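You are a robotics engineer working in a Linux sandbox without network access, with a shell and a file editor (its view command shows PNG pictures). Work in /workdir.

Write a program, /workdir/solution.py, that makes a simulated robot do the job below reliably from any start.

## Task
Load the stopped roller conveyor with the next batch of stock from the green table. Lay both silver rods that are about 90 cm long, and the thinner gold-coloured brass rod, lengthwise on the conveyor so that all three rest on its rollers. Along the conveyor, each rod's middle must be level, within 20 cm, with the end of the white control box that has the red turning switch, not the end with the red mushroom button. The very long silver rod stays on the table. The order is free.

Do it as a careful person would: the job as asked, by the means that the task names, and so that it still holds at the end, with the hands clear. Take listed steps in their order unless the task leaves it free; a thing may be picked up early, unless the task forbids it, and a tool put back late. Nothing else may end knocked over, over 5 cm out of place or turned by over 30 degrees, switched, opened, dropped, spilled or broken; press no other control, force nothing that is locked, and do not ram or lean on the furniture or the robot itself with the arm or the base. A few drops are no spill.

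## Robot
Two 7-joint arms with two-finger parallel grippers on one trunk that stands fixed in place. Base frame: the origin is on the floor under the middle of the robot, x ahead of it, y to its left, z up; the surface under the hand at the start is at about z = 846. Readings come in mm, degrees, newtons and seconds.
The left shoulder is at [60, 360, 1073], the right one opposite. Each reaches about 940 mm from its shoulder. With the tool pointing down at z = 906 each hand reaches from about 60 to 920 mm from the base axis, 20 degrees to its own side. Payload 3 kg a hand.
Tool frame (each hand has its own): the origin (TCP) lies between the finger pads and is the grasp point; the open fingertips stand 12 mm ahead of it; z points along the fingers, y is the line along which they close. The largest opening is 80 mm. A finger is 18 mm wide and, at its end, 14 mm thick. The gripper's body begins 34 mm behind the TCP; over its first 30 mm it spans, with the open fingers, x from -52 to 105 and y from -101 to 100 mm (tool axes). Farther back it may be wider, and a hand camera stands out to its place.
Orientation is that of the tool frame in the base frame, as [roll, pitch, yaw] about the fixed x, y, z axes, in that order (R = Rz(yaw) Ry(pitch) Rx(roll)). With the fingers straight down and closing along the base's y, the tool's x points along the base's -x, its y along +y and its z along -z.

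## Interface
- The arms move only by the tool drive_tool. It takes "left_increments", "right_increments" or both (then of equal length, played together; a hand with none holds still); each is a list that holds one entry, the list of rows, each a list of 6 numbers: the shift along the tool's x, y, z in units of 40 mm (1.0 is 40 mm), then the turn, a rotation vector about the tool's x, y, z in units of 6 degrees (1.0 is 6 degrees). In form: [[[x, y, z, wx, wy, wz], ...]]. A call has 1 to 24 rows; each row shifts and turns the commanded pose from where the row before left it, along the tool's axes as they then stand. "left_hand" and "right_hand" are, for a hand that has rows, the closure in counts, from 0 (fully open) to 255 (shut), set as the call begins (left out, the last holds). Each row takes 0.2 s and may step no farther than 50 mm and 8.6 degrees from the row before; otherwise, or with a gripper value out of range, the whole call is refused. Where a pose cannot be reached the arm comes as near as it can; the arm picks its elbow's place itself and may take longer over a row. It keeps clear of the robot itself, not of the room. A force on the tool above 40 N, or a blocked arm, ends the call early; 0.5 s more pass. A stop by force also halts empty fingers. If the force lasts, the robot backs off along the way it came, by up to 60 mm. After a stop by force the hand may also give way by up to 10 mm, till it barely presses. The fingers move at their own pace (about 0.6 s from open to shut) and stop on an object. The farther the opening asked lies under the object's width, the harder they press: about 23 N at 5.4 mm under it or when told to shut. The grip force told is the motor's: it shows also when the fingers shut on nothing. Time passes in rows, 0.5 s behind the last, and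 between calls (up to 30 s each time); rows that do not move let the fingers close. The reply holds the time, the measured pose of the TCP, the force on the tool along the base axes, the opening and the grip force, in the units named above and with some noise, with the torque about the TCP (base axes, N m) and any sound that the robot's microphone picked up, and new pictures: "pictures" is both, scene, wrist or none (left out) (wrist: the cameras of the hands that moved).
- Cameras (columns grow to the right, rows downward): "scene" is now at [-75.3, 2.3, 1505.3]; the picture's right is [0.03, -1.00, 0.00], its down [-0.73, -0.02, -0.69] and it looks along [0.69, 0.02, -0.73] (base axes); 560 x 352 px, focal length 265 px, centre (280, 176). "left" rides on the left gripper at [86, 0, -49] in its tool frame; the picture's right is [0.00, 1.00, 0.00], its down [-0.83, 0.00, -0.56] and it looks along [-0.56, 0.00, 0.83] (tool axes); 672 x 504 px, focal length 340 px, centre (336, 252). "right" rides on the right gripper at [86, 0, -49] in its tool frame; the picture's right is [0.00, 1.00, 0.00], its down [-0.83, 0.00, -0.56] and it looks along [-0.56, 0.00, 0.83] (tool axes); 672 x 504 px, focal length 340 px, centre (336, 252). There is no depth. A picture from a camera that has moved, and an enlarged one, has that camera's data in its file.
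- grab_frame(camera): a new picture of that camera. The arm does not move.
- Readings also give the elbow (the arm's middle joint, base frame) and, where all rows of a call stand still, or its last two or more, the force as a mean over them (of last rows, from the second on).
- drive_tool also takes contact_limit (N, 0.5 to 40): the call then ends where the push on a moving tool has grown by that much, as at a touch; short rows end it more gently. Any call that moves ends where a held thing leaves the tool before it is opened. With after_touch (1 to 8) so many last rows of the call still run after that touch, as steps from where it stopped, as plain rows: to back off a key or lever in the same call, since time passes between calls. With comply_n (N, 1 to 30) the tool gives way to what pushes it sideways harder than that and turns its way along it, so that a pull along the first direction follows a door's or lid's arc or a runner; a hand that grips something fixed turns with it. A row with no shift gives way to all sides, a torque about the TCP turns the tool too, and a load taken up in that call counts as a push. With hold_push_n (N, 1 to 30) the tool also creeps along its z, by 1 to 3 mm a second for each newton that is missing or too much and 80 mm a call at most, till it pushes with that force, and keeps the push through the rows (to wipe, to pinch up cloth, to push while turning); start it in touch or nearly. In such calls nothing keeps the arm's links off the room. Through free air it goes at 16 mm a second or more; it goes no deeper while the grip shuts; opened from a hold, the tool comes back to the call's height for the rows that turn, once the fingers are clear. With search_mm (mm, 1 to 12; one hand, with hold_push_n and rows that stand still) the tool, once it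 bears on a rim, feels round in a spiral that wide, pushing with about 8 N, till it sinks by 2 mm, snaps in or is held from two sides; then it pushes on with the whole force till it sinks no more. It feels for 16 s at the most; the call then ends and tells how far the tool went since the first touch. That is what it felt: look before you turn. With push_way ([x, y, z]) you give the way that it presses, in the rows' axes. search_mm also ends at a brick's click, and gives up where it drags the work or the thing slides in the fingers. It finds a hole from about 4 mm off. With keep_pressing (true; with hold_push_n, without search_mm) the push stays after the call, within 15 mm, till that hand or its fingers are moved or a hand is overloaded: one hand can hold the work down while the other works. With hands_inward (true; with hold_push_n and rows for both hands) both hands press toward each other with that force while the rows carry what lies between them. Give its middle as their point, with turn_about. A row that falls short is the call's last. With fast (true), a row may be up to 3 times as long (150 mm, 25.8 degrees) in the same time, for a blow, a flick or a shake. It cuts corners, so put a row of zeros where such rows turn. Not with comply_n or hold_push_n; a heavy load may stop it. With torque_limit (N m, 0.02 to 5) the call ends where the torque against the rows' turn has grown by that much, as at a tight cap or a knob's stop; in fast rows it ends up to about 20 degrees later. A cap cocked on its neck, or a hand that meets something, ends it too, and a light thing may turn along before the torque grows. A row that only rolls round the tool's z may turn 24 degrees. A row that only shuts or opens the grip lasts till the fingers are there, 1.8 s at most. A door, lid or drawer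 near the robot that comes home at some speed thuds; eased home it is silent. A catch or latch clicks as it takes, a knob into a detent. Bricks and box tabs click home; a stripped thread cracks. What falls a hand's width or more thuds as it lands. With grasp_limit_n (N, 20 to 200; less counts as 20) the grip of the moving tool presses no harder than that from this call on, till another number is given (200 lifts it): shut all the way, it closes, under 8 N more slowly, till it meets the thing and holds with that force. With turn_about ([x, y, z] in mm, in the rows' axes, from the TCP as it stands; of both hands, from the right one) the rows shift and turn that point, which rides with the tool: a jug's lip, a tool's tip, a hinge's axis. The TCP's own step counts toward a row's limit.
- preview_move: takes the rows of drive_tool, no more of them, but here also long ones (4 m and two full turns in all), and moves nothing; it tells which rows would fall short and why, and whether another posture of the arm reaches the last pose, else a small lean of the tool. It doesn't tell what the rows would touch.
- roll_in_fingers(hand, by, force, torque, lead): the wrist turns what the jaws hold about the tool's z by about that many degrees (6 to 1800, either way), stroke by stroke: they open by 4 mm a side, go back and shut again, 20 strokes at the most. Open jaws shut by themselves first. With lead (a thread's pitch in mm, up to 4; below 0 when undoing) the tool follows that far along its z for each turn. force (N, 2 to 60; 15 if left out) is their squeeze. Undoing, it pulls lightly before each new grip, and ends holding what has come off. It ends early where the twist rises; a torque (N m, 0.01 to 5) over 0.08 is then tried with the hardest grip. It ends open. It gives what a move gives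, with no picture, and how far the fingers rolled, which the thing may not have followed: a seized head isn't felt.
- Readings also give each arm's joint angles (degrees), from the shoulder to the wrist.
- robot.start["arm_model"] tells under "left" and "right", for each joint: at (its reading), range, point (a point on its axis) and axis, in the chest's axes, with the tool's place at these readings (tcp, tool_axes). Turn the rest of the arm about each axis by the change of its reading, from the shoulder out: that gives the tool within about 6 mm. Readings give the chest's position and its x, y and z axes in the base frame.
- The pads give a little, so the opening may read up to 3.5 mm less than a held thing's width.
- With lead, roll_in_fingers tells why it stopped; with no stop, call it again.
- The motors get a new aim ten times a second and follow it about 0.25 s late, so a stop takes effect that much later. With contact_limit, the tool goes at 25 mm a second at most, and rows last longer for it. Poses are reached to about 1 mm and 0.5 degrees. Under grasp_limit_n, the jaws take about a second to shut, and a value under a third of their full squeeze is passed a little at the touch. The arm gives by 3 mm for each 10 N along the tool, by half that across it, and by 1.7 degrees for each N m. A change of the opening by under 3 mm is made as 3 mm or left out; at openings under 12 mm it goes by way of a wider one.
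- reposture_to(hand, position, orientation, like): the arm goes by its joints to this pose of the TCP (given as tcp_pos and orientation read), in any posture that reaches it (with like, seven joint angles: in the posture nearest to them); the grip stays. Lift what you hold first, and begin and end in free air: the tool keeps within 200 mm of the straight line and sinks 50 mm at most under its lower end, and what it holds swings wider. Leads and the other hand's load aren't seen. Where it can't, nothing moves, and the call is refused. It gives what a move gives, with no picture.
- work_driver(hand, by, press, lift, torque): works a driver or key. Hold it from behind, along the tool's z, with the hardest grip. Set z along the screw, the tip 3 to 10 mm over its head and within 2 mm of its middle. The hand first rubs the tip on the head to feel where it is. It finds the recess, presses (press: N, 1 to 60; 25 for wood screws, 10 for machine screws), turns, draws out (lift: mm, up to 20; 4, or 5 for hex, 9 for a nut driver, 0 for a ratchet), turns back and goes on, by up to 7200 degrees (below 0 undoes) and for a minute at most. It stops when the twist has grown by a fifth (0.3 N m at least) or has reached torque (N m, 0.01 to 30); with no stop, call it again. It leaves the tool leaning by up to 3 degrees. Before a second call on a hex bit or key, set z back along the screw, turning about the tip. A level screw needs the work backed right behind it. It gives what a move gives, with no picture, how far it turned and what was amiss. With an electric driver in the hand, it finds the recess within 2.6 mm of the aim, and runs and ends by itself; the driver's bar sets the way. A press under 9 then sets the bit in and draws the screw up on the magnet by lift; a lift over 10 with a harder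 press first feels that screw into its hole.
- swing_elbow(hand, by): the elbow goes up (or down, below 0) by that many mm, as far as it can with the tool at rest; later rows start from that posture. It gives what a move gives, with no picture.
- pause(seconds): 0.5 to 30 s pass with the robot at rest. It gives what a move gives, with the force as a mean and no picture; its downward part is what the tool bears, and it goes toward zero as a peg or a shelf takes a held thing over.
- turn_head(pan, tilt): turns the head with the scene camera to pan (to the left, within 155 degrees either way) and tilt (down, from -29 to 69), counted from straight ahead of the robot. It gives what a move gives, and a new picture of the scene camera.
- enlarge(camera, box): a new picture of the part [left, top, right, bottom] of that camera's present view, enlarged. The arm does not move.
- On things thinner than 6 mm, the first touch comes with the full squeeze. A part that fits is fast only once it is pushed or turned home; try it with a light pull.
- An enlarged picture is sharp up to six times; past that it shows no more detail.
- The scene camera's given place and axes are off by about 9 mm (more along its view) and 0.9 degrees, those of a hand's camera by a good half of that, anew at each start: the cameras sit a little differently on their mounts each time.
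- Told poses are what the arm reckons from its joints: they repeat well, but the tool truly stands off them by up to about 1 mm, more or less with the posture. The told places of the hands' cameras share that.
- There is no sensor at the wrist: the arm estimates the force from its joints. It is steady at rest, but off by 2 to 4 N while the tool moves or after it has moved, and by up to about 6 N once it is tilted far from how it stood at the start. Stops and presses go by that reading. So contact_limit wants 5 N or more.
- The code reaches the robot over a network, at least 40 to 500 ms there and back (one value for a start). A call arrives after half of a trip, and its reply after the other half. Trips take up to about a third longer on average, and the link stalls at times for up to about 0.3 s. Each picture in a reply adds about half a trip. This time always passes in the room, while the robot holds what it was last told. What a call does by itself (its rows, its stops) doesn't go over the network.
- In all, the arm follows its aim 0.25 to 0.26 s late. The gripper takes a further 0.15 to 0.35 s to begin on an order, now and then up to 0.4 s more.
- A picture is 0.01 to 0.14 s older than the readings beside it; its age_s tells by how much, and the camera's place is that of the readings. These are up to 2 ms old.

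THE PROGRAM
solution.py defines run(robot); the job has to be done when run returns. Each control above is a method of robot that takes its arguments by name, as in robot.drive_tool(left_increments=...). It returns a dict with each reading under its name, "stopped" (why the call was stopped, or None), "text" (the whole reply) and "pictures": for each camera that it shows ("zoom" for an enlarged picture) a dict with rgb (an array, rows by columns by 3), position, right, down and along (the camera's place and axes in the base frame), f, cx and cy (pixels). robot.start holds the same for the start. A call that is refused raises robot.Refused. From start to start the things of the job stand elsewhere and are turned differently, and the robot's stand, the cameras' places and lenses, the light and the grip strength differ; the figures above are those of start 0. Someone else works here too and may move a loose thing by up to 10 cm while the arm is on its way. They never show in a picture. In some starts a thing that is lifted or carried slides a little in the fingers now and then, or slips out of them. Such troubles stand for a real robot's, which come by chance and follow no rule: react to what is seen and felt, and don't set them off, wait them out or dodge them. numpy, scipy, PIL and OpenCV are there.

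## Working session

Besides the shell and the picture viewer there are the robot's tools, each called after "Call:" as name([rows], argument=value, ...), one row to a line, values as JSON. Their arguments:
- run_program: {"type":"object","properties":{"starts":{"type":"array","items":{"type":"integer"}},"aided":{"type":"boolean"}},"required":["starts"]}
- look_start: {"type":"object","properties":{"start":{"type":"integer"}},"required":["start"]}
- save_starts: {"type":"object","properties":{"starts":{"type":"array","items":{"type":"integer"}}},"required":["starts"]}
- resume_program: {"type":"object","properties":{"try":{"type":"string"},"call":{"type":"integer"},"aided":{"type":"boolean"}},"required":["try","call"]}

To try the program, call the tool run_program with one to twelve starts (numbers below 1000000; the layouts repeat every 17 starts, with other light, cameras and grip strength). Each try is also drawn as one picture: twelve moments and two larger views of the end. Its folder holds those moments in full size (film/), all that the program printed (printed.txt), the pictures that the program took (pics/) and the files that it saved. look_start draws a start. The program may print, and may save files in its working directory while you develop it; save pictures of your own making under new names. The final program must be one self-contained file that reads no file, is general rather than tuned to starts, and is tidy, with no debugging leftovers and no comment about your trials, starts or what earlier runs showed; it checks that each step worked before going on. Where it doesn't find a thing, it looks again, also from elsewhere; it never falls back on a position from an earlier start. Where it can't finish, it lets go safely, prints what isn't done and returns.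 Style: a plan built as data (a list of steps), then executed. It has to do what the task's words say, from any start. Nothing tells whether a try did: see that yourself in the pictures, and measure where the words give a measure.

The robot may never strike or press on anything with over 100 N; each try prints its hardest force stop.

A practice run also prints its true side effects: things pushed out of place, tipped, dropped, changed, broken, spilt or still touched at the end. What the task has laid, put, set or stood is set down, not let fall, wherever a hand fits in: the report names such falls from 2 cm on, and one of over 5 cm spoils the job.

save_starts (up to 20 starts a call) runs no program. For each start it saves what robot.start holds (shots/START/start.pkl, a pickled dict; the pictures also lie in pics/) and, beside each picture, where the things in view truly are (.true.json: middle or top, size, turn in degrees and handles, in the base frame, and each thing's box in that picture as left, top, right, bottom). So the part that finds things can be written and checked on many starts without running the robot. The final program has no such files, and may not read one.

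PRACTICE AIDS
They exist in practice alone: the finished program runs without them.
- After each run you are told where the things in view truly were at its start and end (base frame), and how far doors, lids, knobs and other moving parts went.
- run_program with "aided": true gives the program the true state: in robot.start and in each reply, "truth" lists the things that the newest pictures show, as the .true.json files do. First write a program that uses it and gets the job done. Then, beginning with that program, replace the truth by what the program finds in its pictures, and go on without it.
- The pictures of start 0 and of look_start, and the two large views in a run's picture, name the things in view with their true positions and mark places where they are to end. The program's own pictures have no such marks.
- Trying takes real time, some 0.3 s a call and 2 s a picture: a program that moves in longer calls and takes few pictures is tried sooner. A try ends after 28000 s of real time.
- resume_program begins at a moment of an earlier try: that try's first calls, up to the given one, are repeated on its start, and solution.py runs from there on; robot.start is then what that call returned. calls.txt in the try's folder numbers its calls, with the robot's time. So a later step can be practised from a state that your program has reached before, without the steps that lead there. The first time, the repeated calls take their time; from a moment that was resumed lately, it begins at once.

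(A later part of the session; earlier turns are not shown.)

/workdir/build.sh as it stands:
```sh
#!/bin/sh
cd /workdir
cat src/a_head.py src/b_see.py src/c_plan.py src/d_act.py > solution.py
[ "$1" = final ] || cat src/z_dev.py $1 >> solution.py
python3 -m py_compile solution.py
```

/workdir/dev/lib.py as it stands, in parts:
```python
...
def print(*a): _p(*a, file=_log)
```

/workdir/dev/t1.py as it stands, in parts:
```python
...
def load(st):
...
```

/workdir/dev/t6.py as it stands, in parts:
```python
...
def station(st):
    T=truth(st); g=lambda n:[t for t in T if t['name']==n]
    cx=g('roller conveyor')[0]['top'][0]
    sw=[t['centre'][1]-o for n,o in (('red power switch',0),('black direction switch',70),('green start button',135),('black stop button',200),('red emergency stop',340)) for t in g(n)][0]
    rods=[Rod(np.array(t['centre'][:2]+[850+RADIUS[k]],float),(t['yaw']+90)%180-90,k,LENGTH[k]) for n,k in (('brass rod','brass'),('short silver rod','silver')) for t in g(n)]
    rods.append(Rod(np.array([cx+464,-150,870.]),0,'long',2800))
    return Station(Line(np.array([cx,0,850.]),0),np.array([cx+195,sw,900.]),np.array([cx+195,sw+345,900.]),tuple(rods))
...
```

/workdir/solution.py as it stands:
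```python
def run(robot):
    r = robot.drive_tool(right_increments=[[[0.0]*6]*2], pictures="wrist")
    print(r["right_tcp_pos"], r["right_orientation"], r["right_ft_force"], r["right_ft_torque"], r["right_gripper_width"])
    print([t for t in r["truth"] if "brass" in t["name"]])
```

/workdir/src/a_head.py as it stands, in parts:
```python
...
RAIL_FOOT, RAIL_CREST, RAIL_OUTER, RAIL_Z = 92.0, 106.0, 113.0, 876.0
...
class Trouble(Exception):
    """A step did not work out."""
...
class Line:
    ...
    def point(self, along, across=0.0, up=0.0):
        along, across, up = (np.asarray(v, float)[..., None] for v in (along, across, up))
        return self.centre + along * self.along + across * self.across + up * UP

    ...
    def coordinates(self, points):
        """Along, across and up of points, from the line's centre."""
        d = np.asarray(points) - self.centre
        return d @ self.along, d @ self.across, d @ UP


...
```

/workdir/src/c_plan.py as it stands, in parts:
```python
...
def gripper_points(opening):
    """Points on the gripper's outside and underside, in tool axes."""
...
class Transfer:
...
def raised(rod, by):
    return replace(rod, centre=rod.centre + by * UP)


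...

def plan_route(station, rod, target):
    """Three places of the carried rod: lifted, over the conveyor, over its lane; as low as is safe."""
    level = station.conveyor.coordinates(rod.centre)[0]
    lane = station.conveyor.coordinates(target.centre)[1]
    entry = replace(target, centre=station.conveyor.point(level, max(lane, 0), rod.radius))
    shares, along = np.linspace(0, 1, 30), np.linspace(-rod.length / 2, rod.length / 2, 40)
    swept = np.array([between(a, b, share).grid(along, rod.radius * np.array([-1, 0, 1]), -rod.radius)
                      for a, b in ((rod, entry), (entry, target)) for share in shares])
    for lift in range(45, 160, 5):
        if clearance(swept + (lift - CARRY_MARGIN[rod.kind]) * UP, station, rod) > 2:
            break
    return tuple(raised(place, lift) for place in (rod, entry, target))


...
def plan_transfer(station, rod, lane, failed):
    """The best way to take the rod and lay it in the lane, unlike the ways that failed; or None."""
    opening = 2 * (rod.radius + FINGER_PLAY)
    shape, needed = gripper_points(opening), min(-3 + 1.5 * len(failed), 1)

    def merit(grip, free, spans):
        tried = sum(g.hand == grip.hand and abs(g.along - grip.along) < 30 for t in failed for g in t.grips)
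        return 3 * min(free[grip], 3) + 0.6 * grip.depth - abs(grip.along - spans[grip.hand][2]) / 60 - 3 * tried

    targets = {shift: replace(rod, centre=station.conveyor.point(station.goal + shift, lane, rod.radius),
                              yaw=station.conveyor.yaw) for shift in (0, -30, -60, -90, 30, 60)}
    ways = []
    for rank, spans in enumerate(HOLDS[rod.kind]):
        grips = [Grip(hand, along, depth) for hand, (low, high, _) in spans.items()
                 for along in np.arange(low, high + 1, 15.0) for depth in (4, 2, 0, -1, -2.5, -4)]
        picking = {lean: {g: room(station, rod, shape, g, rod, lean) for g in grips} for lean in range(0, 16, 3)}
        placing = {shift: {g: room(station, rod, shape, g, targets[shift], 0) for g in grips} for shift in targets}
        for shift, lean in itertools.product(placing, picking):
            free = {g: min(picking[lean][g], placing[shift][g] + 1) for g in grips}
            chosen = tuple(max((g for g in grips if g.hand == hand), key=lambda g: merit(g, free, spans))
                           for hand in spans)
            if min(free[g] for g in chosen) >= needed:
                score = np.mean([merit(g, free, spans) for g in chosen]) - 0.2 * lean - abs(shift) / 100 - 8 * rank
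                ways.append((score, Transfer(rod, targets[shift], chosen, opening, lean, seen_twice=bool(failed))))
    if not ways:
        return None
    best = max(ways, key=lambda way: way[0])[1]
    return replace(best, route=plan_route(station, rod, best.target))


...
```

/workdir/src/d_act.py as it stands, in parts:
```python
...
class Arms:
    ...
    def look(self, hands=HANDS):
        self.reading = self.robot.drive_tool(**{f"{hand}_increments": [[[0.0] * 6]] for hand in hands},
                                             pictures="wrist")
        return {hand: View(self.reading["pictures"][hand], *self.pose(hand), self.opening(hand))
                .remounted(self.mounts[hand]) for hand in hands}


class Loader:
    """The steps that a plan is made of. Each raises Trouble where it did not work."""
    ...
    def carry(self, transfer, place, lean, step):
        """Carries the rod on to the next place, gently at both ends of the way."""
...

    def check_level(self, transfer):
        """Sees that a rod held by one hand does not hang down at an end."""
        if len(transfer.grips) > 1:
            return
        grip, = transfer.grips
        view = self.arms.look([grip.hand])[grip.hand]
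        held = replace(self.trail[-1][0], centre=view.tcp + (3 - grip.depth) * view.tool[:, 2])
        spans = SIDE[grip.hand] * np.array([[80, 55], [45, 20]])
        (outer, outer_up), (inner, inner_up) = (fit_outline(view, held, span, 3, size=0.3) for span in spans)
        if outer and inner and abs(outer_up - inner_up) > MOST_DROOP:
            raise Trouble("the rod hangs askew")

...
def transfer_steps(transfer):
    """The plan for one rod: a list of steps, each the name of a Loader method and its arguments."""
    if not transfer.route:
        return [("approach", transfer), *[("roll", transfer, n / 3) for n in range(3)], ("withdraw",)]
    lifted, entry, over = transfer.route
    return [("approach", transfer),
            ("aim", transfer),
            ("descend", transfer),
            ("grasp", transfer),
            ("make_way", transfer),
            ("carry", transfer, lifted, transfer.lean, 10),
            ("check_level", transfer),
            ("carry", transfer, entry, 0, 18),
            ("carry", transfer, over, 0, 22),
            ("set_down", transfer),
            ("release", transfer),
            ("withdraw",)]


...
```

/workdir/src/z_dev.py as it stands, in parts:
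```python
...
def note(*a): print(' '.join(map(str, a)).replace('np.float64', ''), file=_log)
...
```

View /workdir/dev/held.png

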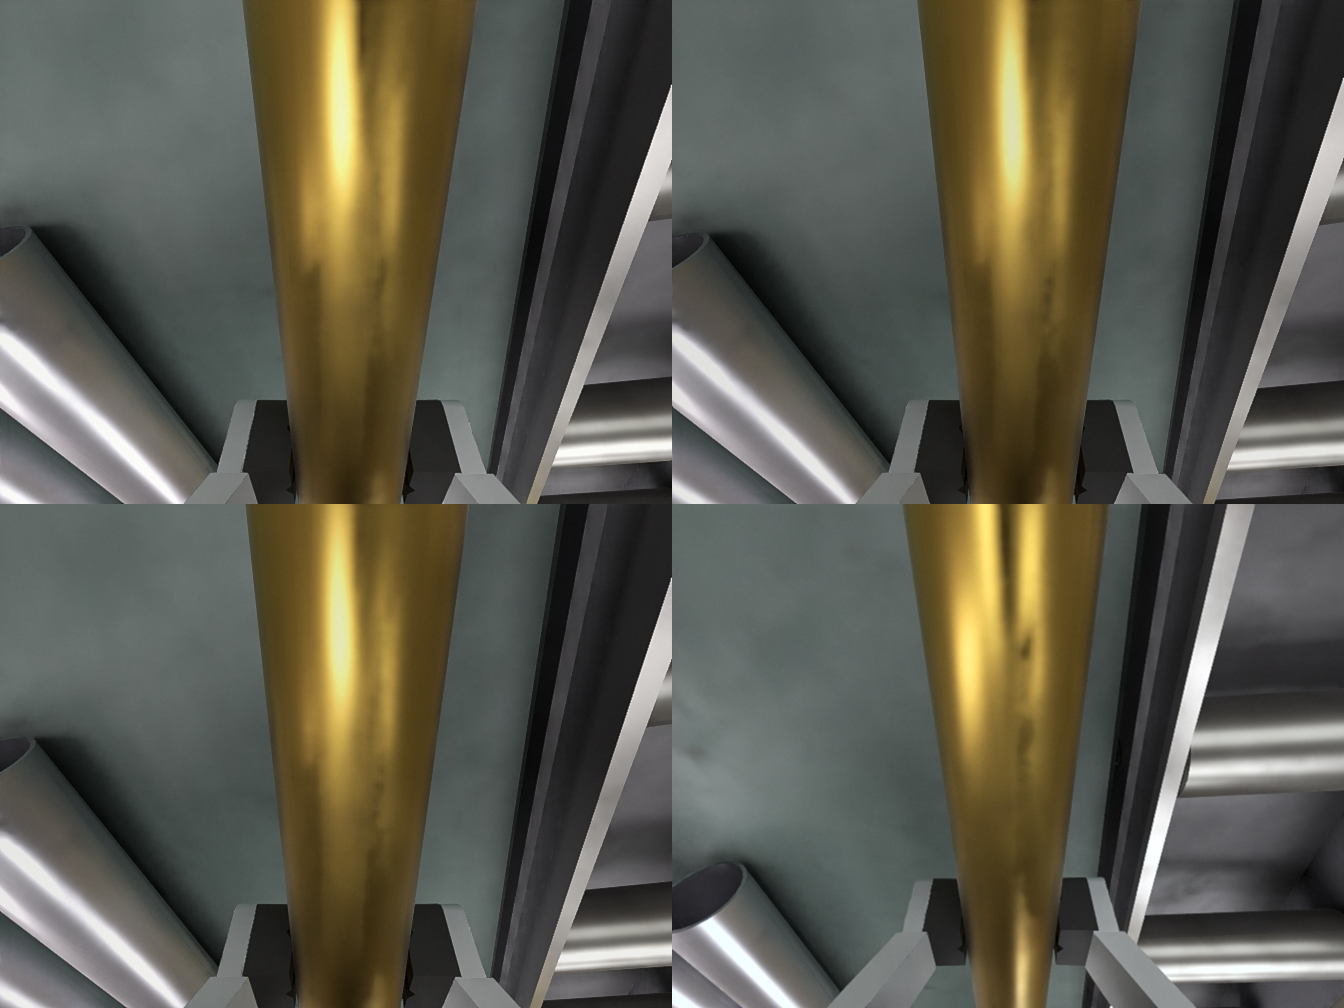

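Call:
resume_program(try="017_start500003", call=36, aided=true)

```text
start 500003: the program ran to its end; ended at 68 s after 1 calls; force stops 0; side effects: none; picture: runs/018_start500003/film.png
truly, at the start (base frame, mm): short silver rod middle [730.0, 140.0, 870.0], turned 0.0 degrees; roller conveyor top [425.0, -150.0, 850.0], turned 0.0 degrees; short silver rod middle [815.0, 140.0, 870.0], turned 0.0 degrees; brass rod middle [616.0, -271.0, 862.0], turned 170.0 degrees; red power switch middle [620.0, 195.0, 911.0], turned to 90.0 degrees (shut 0.0, open 90.0); black direction switch middle [620.0, 265.0, 912.0], turned to 0.0 degrees (shut 0.0, open 60.0); green start button middle [620.0, 330.0, 906.0], slid to -0.0 (shut 0.0, open 5.0); conveyor roller middle [425.0, -286.0, 825.0], turned to 0.0 degrees (shut 0.0, open 360.0); black stop button middle [620.0, 395.0, 906.0], slid to -0.0 (shut 0.0, open 5.0); conveyor roller middle [425.0, -484.0, 825.0], turned to 0.0 degrees (shut 0.0, open 360.0); blue index button middle [620.0, 465.0, 906.0], slid to -0.0 (shut 0.0, open 5.0); conveyor roller middle [425.0, 109.0, 825.0], turned to 0.0 degrees (shut 0.0, open 360.0); conveyor roller middle [425.0, 307.0, 825.0], turned to 0.0 degrees (shut 0.0, open 360.0); conveyor roller middle [425.0, -88.0, 825.0], turned to 0.0 degrees (shut 0.0, open 360.0); long silver rod middle [890.0, -150.0, 870.0], turned 0.0 degrees; red emergency stop middle [620.0, 535.0, 927.0], slid to 0.0 (shut 0.0, open 8.0)
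truly, at the end (base frame, mm): short silver rod middle [730.0, 140.0, 870.0], turned 0.0 degrees; roller conveyor top [425.0, -150.0, 850.0], turned 0.0 degrees; short silver rod middle [815.0, 140.0, 870.0], turned 0.0 degrees; brass rod middle [616.0, -271.0, 862.0], turned 170.0 degrees; green start button middle [620.0, 330.0, 906.0], slid to -0.0 (shut 0.0, open 5.0); black direction switch middle [620.0, 265.0, 912.0], turned to 0.0 degrees (shut 0.0, open 60.0); black stop button middle [620.0, 395.0, 906.0], slid to -0.0 (shut 0.0, open 5.0); conveyor roller middle [425.0, 307.0, 825.0], turned to 0.0 degrees (shut 0.0, open 360.0); conveyor roller middle [425.0, -286.0, 825.0], turned to 0.0 degrees (shut 0.0, open 360.0); red power switch middle [620.0, 195.0, 911.0], turned to 90.0 degrees (shut 0.0, open 90.0); blue index button middle [620.0, 465.0, 906.0], slid to -0.0 (shut 0.0, open 5.0); conveyor roller middle [425.0, -484.0, 825.0], turned to 0.0 degrees (shut 0.0, open 360.0); red emergency stop middle [620.0, 535.0, 927.0], slid to 0.0 (shut 0.0, open 8.0); conveyor roller middle [425.0, 505.0, 825.0], turned to 0.0 degrees (shut 0.0, open 360.0); conveyor roller middle [425.0, 109.0, 825.0], turned to 0.0 degrees (shut 0.0, open 360.0); conveyor roller middle [425.0, -88.0, 825.0], turned to 0.0 degrees (shut 0.0, open 360.0)
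truly, parts that move: red power switch turns from 0 (shut) to 90 (open) degrees: 90 at the start, 90 to 90 on the way, 90 at the end; black direction switch turns from 0 (shut) to 60 (open) degrees: 0 at the start, 0 to 0 on the way, 0 at the end; green start button slides from 0 (shut) to 5 (open) mm: -0 at the start, -0 to -0 on the way, -0 at the end; conveyor roller turns from 0 (shut) to 360 (open) degrees: 0 at the start, 0 to 0 on the way, 0 at the end; black stop button slides from 0 (shut) to 5 (open) mm: -0 at the start, -0 to -0 on the way, -0 at the end; conveyor roller turns from 0 (shut) to 360 (open) degrees: 0 at the start, 0 to 0 on the way, 0 at the end; blue index button slides from 0 (shut) to 5 (open) mm: -0 at the start, -0 to -0 on the way, -0 at the end; conveyor roller turns from 0 (shut) to 360 (open) degrees: 0 at the start, 0 to 0 on the way, 0 at the end
[423.4, -329.4, 1149.6] [-180.0, 0.2, -89.9] [-0.2, 0.1, -0.3] [0.14, 0.02, 0.31] 79.8
[{'name': 'brass rod', 'centre': [616.0, -271.0, 862.0], 'size': [25.0, 800.0, 25.0], 'yaw': 170.0, 'tilt': 0, 'foot_top_z': [850.0, 875.0]}]
```

```bash
cd /workdir && cp dev/solution_final1.py solution.py; cat runs/017_start500003/pics/037_right.json; echo; cat runs/017_start500003/pics/024_right.json; echo;  head -45 runs/017_start500003/calls.txt | tr '\n' ';'; echo; for d in runs/017_* runs/014_*; do python3 -c "
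import json,sys
print('$d',[json.load(open('$d/pics/000_'+h+'.json'))[k] for h in ('left','right') for k in ('f',) ])"; done
```

```text
{"position": [600.4, -351.9, 968.0], "right": [-0.9854, 0.17, 0.0035], "down": [0.1426, 0.8153, 0.5612], "along": [0.0926, 0.5535, -0.8277], "f": 340.1, "cx": 336.0, "cy": 252.0, "age_s": 0.028}
{"position": [635.0, -365.4, 1229.6], "right": [-0.9968, 0.0032, -0.0797], "down": [-0.0422, 0.8272, 0.5604], "along": [0.0677, 0.5619, -0.8243], "f": 340.1, "cx": 336.0, "cy": 252.0, "age_s": 0.045}
1 3.2 s drive_tool;2 4.0 s drive_tool;3 5.3 s drive_tool;4 6.1 s drive_tool;5 8.1 s drive_tool;6 8.9 s drive_tool;7 10.4 s drive_tool;8 11.2 s drive_tool;9 12.6 s drive_tool;10 13.4 s drive_tool;11 15.3 s drive_tool;12 17.1 s drive_tool;13 17.9 s drive_tool;14 21.4 s drive_tool;15 22.2 s drive_tool;16 24.5 s drive_tool;17 25.3 s drive_tool;18 27.5 s drive_tool;19 28.4 s drive_tool;20 34.1 s drive_tool;21 35.9 s drive_tool;22 37.5 s drive_tool;23 38.3 s drive_tool;24 39.5 s drive_tool;25 43.3 s drive_tool;26 45.1 s drive_tool;27 47.7 s drive_tool;28 49.7 s drive_tool;29 50.5 s drive_tool;30 51.4 s drive_tool;31 56.8 s drive_tool;32 58.4 s drive_tool;33 60.4 s drive_tool;34 63.2 s drive_tool;35 65.4 s drive_tool;36 67.4 s drive_tool;37 68.2 s drive_tool;38 72.3 s drive_tool;39 73.9 s drive_tool;40 76.2 s drive_tool;41 77.0 s drive_tool;42 79.2 s drive_tool;43 80.0 s drive_tool;44 85.1 s drive_tool;45 86.8 s drive_tool;
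runs/017_start500001 [340.1, 340.1]
runs/017_start500002 [340.1, 340.1]
runs/017_start500003 [340.1, 340.1]
runs/017_start500004 [340.1, 340.1]
runs/017_start500005 [340.1, 340.1]
runs/017_start500006 [340.1, 340.1]
runs/017_start500007 [340.1, 340.1]
runs/017_start500008 [340.1, 340.1]
runs/017_start500009 [340.1, 340.1]
runs/014_start125 [340.1, 340.1]
runs/014_start126 [340.1, 340.1]
runs/014_start127 [340.1, 340.1]
runs/014_start128 [340.1, 340.1]
runs/014_start129 [340.1, 340.1]
runs/014_start130 [340.1, 340.1]
runs/014_start131 [340.1, 340.1]
runs/014_start132 [340.1, 340.1]
runs/014_start133 [340.1, 340.1]
runs/014_start134 [340.1, 340.1]
runs/014_start135 [340.1, 340.1]
runs/014_start136 [340.1, 340.1]
```

```bash
cd /workdir && cat > solution.py <<'EOF'
def run(robot):
    r = robot.drive_tool(right_increments=[[[0.0]*6]*2], pictures="wrist")
    print(r["right_tcp_pos"], r["right_orientation"], r["right_ft_force"], r["right_ft_torque"], r["right_gripper_width"])
    print([t for t in r["truth"] if "brass" in t["name"]])
EOF
```

```text
(no output)
```

Call:
resume_program(try="017_start500003", call=28, aided=true)

```text
start 500003: the program ran to its end; ended at 51 s after 1 calls; force stops 0; side effects: brass rod is still touched; picture: runs/019_start500003/film.png
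truly, at the start (base frame, mm): short silver rod middle [730.0, 140.0, 870.0], turned 0.0 degrees; roller conveyor top [425.0, -150.0, 850.0], turned 0.0 degrees; short silver rod middle [815.0, 140.0, 870.0], turned 0.0 degrees; brass rod middle [616.0, -271.0, 862.0], turned 170.0 degrees; red power switch middle [620.0, 195.0, 911.0], turned to 90.0 degrees (shut 0.0, open 90.0); black direction switch middle [620.0, 265.0, 912.0], turned to 0.0 degrees (shut 0.0, open 60.0); green start button middle [620.0, 330.0, 906.0], slid to -0.0 (shut 0.0, open 5.0); conveyor roller middle [425.0, -286.0, 825.0], turned to 0.0 degrees (shut 0.0, open 360.0); black stop button middle [620.0, 395.0, 906.0], slid to -0.0 (shut 0.0, open 5.0); conveyor roller middle [425.0, -484.0, 825.0], turned to 0.0 degrees (shut 0.0, open 360.0); blue index button middle [620.0, 465.0, 906.0], slid to -0.0 (shut 0.0, open 5.0); conveyor roller middle [425.0, 109.0, 825.0], turned to 0.0 degrees (shut 0.0, open 360.0); conveyor roller middle [425.0, 307.0, 825.0], turned to 0.0 degrees (shut 0.0, open 360.0); conveyor roller middle [425.0, -88.0, 825.0], turned to 0.0 degrees (shut 0.0, open 360.0); long silver rod middle [890.0, -150.0, 870.0], turned 0.0 degrees; red emergency stop middle [620.0, 535.0, 927.0], slid to 0.0 (shut 0.0, open 8.0)
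truly, at the end (base frame, mm): short silver rod middle [730.0, 140.0, 870.0], turned 0.0 degrees; roller conveyor top [425.0, -150.0, 850.0], turned 0.0 degrees; short silver rod middle [815.0, 140.0, 870.0], turned 0.0 degrees; brass rod middle [615.0, -271.0, 917.0], turned 170.0 degrees; conveyor roller middle [425.0, -286.0, 825.0], turned to 0.0 degrees (shut 0.0, open 360.0); conveyor roller middle [425.0, -88.0, 825.0], turned to 0.0 degrees (shut 0.0, open 360.0); long silver rod middle [890.0, -150.0, 870.0], turned 0.0 degrees; conveyor roller middle [425.0, -484.0, 825.0], turned to 0.0 degrees (shut 0.0, open 360.0); red emergency stop middle [620.0, 535.0, 927.0], slid to 0.0 (shut 0.0, open 8.0); blue index button middle [620.0, 465.0, 906.0], slid to -0.0 (shut 0.0, open 5.0); black stop button middle [620.0, 395.0, 906.0], slid to -0.0 (shut 0.0, open 5.0); green start button middle [620.0, 330.0, 906.0], slid to -0.0 (shut 0.0, open 5.0); conveyor roller middle [425.0, 505.0, 825.0], turned to 0.0 degrees (shut 0.0, open 360.0); black direction switch middle [620.0, 265.0, 912.0], turned to 0.0 degrees (shut 0.0, open 60.0); conveyor roller middle [425.0, 307.0, 825.0], turned to 0.0 degrees (shut 0.0, open 360.0); conveyor roller middle [425.0, 109.0, 825.0], turned to 0.0 degrees (shut 0.0, open 360.0)
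truly, parts that move: red power switch turns from 0 (shut) to 90 (open) degrees: 90 at the start, 90 to 90 on the way, 90 at the end; black direction switch turns from 0 (shut) to 60 (open) degrees: 0 at the start, 0 to 0 on the way, 0 at the end; green start button slides from 0 (shut) to 5 (open) mm: -0 at the start, -0 to -0 on the way, -0 at the end; conveyor roller turns from 0 (shut) to 360 (open) degrees: 0 at the start, 0 to 0 on the way, 0 at the end; black stop button slides from 0 (shut) to 5 (open) mm: -0 at the start, -0 to -0 on the way, -0 at the end; conveyor roller turns from 0 (shut) to 360 (open) degrees: 0 at the start, 0 to 0 on the way, 0 at the end; blue index button slides from 0 (shut) to 5 (open) mm: -0 at the start, -0 to -0 on the way, -0 at the end; conveyor roller turns from 0 (shut) to 360 (open) degrees: 0 at the start, 0 to 0 on the way, 0 at the end
[615.1, -268.1, 918.5] [-180.0, 0.0, -99.7] [-0.2, 0.6, -8.7] [0.33, -0.27, 0.39] 25.0
[{'name': 'brass rod', 'centre': [615.0, -271.0, 917.0], 'size': [25.0, 800.0, 25.0], 'yaw': 170.0, 'tilt': 7, 'foot_top_z': [861.0, 974.0]}]
```

```bash
cd /workdir && cat > solution.py <<'EOF'
import numpy as np
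from scipy.spatial.transform import Rotation
def run(robot):
    r = robot.start
    def mv(d, n):
        nonlocal r
        R = Rotation.from_euler("xyz", r["right_orientation"], degrees=True).as_matrix()
        row = [*map(float, R.T @ np.array(d, float) / 40 / n), 0., 0., 0.]
        r = robot.drive_tool(right_increments=[[row]*n + [[0.]*6]*2], pictures="wrist")
        print(d, r["right_tcp_pos"], r["right_ft_force"], r["right_ft_torque"], [(t["centre"], t["yaw"], t["tilt"], t["foot_top_z"]) for t in r["truth"] if "brass" in t["name"]])
    mv([0,0,0],1)
    mv([6,0,2],3)
    mv([0,0,15],3)
    mv([0,0,38],5)
    mv([0,0,-55],10)
    mv([-6,0,0],3)
    mv([0,0,8],3)
    mv([0,0,9],3)
    mv([0,0,38],5)
EOF
python3 - <<'EOF'
import json,glob,numpy as np
for n in range(17):
    T={}
    for f in glob.glob(f'/workdir/shots/{n}/**/*.true.json',recursive=True):
        for t in json.load(open(f))['things']:
            if 'brass' in t['name']: T['b']=t
            if t['name']=='roller conveyor': T['c']=t
    b=T['b']; cx=(T['c'].get('centre') or T['c'].get('top'))[0]
    print(n, round(b['centre'][0]-400*abs(np.sin(np.radians(b['yaw'])))-12.5-cx-113,1), end=' | ')
EOF
```

```text
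0 19.6 | 1 67.5 | 2 74.5 | 3 54.5 | 4 47.6 | 5 61.5 | 6 31.5 | 7 28.5 | 8 75.6 | 9 88.5 | 10 -1.4 | 11 3.6 | 12 -0.3 | 13 70.5 | 14 56.6 | 15 103.5 | 16 -4.0 | 
```

Call:
resume_program(try="017_start500003", call=27, aided=true)

```text
start 500003: the program ran to its end; ended at 64 s after 9 calls; force stops 0; side effects: brass rod is still touched; picture: runs/020_start500003/film.png
truly, at the start (base frame, mm): short silver rod middle [730.0, 140.0, 870.0], turned 0.0 degrees; roller conveyor top [425.0, -150.0, 850.0], turned 0.0 degrees; short silver rod middle [815.0, 140.0, 870.0], turned 0.0 degrees; brass rod middle [616.0, -271.0, 862.0], turned 170.0 degrees; red power switch middle [620.0, 195.0, 911.0], turned to 90.0 degrees (shut 0.0, open 90.0); black direction switch middle [620.0, 265.0, 912.0], turned to 0.0 degrees (shut 0.0, open 60.0); green start button middle [620.0, 330.0, 906.0], slid to -0.0 (shut 0.0, open 5.0); conveyor roller middle [425.0, -286.0, 825.0], turned to 0.0 degrees (shut 0.0, open 360.0); black stop button middle [620.0, 395.0, 906.0], slid to -0.0 (shut 0.0, open 5.0); conveyor roller middle [425.0, -484.0, 825.0], turned to 0.0 degrees (shut 0.0, open 360.0); blue index button middle [620.0, 465.0, 906.0], slid to -0.0 (shut 0.0, open 5.0); conveyor roller middle [425.0, 109.0, 825.0], turned to 0.0 degrees (shut 0.0, open 360.0); conveyor roller middle [425.0, 307.0, 825.0], turned to 0.0 degrees (shut 0.0, open 360.0); conveyor roller middle [425.0, -88.0, 825.0], turned to 0.0 degrees (shut 0.0, open 360.0); long silver rod middle [890.0, -150.0, 870.0], turned 0.0 degrees; red emergency stop middle [620.0, 535.0, 927.0], slid to 0.0 (shut 0.0, open 8.0)
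truly, at the end (base frame, mm): short silver rod middle [730.0, 140.0, 870.0], turned 0.0 degrees; roller conveyor top [425.0, -150.0, 850.0], turned 0.0 degrees; short silver rod middle [815.0, 140.0, 870.0], turned 0.0 degrees; brass rod middle [616.0, -271.0, 918.0], turned 170.0 degrees; conveyor roller middle [425.0, -286.0, 825.0], turned to 0.0 degrees (shut 0.0, open 360.0); conveyor roller middle [425.0, -88.0, 825.0], turned to 0.0 degrees (shut 0.0, open 360.0); long silver rod middle [890.0, -150.0, 870.0], turned 0.0 degrees; conveyor roller middle [425.0, -484.0, 825.0], turned to 0.0 degrees (shut 0.0, open 360.0); red emergency stop middle [620.0, 535.0, 927.0], slid to 0.0 (shut 0.0, open 8.0); blue index button middle [620.0, 465.0, 906.0], slid to -0.0 (shut 0.0, open 5.0); black stop button middle [620.0, 395.0, 906.0], slid to -0.0 (shut 0.0, open 5.0); green start button middle [620.0, 330.0, 906.0], slid to -0.0 (shut 0.0, open 5.0); conveyor roller middle [425.0, 505.0, 825.0], turned to 0.0 degrees (shut 0.0, open 360.0); black direction switch middle [620.0, 265.0, 912.0], turned to 0.0 degrees (shut 0.0, open 60.0); conveyor roller middle [425.0, 307.0, 825.0], turned to 0.0 degrees (shut 0.0, open 360.0); conveyor roller middle [425.0, 109.0, 825.0], turned to 0.0 degrees (shut 0.0, open 360.0)
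truly, parts that move: red power switch turns from 0 (shut) to 90 (open) degrees: 90 at the start, 90 to 90 on the way, 90 at the end; black direction switch turns from 0 (shut) to 60 (open) degrees: 0 at the start, 0 to 0 on the way, 0 at the end; green start button slides from 0 (shut) to 5 (open) mm: -0 at the start, -0 to -0 on the way, -0 at the end; conveyor roller turns from 0 (shut) to 360 (open) degrees: 0 at the start, 0 to 0 on the way, 0 at the end; black stop button slides from 0 (shut) to 5 (open) mm: -0 at the start, -0 to -0 on the way, -0 at the end; conveyor roller turns from 0 (shut) to 360 (open) degrees: 0 at the start, 0 to 0 on the way, 0 at the end; blue index button slides from 0 (shut) to 5 (open) mm: -0 at the start, -0 to -0 on the way, -0 at the end; conveyor roller turns from 0 (shut) to 360 (open) degrees: 0 at the start, 0 to 0 on the way, 0 at the end
[0, 0, 0] [616.3, -267.8, 863.2] [-0.3, 0.7, 1.6] [-0.13, -0.04, 0.18] [([616.0, -271.0, 862.0], 170.0, 0, [850.0, 875.0])]
[6, 0, 2] [622.3, -267.7, 863.2] [-1.6, -0.2, -3.7] [-0.14, -0.31, -0.02] [([622.0, -271.0, 863.0], 170.0, 0, [850.0, 875.0])]
[0, 0, 15] [622.4, -267.8, 880.5] [-0.1, 0.2, -8.7] [0.05, 0.07, 0.17] [([622.0, -271.0, 880.0], 170.0, 0, [867.0, 893.0])]
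[0, 0, 38] [622.1, -267.4, 918.2] [-1.0, 0.3, -7.6] [0.1, -0.09, -0.09] [([622.0, -271.0, 918.0], 170.0, 0, [905.0, 930.0])]
[0, 0, -55] [622.1, -267.3, 863.6] [-0.3, -0.4, -6.7] [0.18, -0.02, 0.18] [([622.0, -271.0, 863.0], 170.0, 0, [850.0, 876.0])]
[-6, 0, 0] [616.7, -267.6, 863.6] [0.4, 0.3, -7.0] [0.21, -0.08, -0.05] [([616.0, -271.0, 863.0], 170.0, 0, [850.0, 875.0])]
[0, 0, 8] [616.6, -267.6, 871.0] [-0.2, -0.5, -8.1] [0.15, -0.04, -0.07] [([616.0, -271.0, 870.0], 170.0, 0, [857.0, 884.0])]
[0, 0, 9] [616.7, -267.6, 880.9] [0.6, 0.0, -8.9] [0.25, -0.02, 0.3] [([617.0, -271.0, 880.0], 170.0, 0, [866.0, 895.0])]
[0, 0, 38] [616.4, -267.7, 918.3] [-0.1, -0.2, -7.8] [0.16, -0.03, -0.03] [([616.0, -271.0, 918.0], 170.0, 0, [903.0, 932.0])]
```

```bash
cd /workdir && python3 - <<'EOF'
def rep(a,b):
    global s
    assert s.count(a)==1,a
    s=s.replace(a,b)
p='src/c_plan.py'; s=open(p).read()
rep('''def plan_route(station, rod, target):
''','''def off_rail(conveyor, rod):
    """The place of a rod on the table with its ends drawn out from under the rail's lip."""
    across = conveyor.coordinates(rod.ends)[1]
    aside = np.clip(RAIL_OUTER + rod.radius + 6 - across, 0, 12) * (across.min() > RAIL_CREST)
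    turn = np.degrees((aside[0] - aside[1]) / rod.length)
    return replace(rod, centre=rod.point(0, aside.mean()), yaw=rod.yaw + turn)


def plan_route(station, rod, target):
''')
rep('''for place in (rod, entry, target))
''','''for place in (off_rail(station.conveyor, rod), entry, target))
''')
rep('''    shape, needed = gripper_points(opening), min(-3 + 1.5 * len(failed), 1)
''','''    shape, needed = gripper_points(opening), min(-3 + 1.5 * len(failed), 1)
    rank_cost = 2 if failed else 8
''')
rep('''                score = np.mean([merit(g, free, spans) for g in chosen]) - 0.2 * lean - abs(shift) / 100 - 8 * rank
''','''                cost = 0.2 * lean + abs(shift) / 100 + rank_cost * rank
                score = np.mean([merit(g, free, spans) for g in chosen]) - cost
''')
open(p,'w').write(s)
p='src/d_act.py'; s=open(p).read()
rep('''    def check_level(self, transfer):
''','''    def ease_off(self, transfer):
        """Draws a rod that lies against the rail away from it, lest an end catch there in the lift."""
        place = off_rail(self.conveyor, transfer.rod)
        if np.linalg.norm(place.centre - transfer.rod.centre) > 0.5:
            self.carry(transfer, raised(place, 3), transfer.lean, 2)

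    def check_level(self, transfer):
''')
rep('''            ("make_way", transfer),
''','''            ("make_way", transfer),
            ("ease_off", transfer),
''')
open(p,'w').write(s)
EOF
cat > dev/askew.py <<'EOF'

def _inject():
    cl = Loader.check_level; n=[0]
    def c(self, transfer):
        self.arms.look()
        note('held [', *[f"{t['name'][:7]} {t['centre']} y{t['yaw']} t{t['tilt']} {t['foot_top_z']};" for t in self.arms.reading.get('truth',[]) if 'brass' in t['name'] and transfer.rod.kind=='brass'])
        cl(self, transfer); n[0]+=1
        if n[0]==1: raise Trouble('injected')
    Loader.check_level = c
_inject()
EOF
./build.sh dev/askew.py; python3 -c "print([ (n,n%17) for n in (500003,101,112,129,130)])"
```

```text
[(500003, 16), (101, 16), (112, 10), (129, 10), (130, 11)]
```

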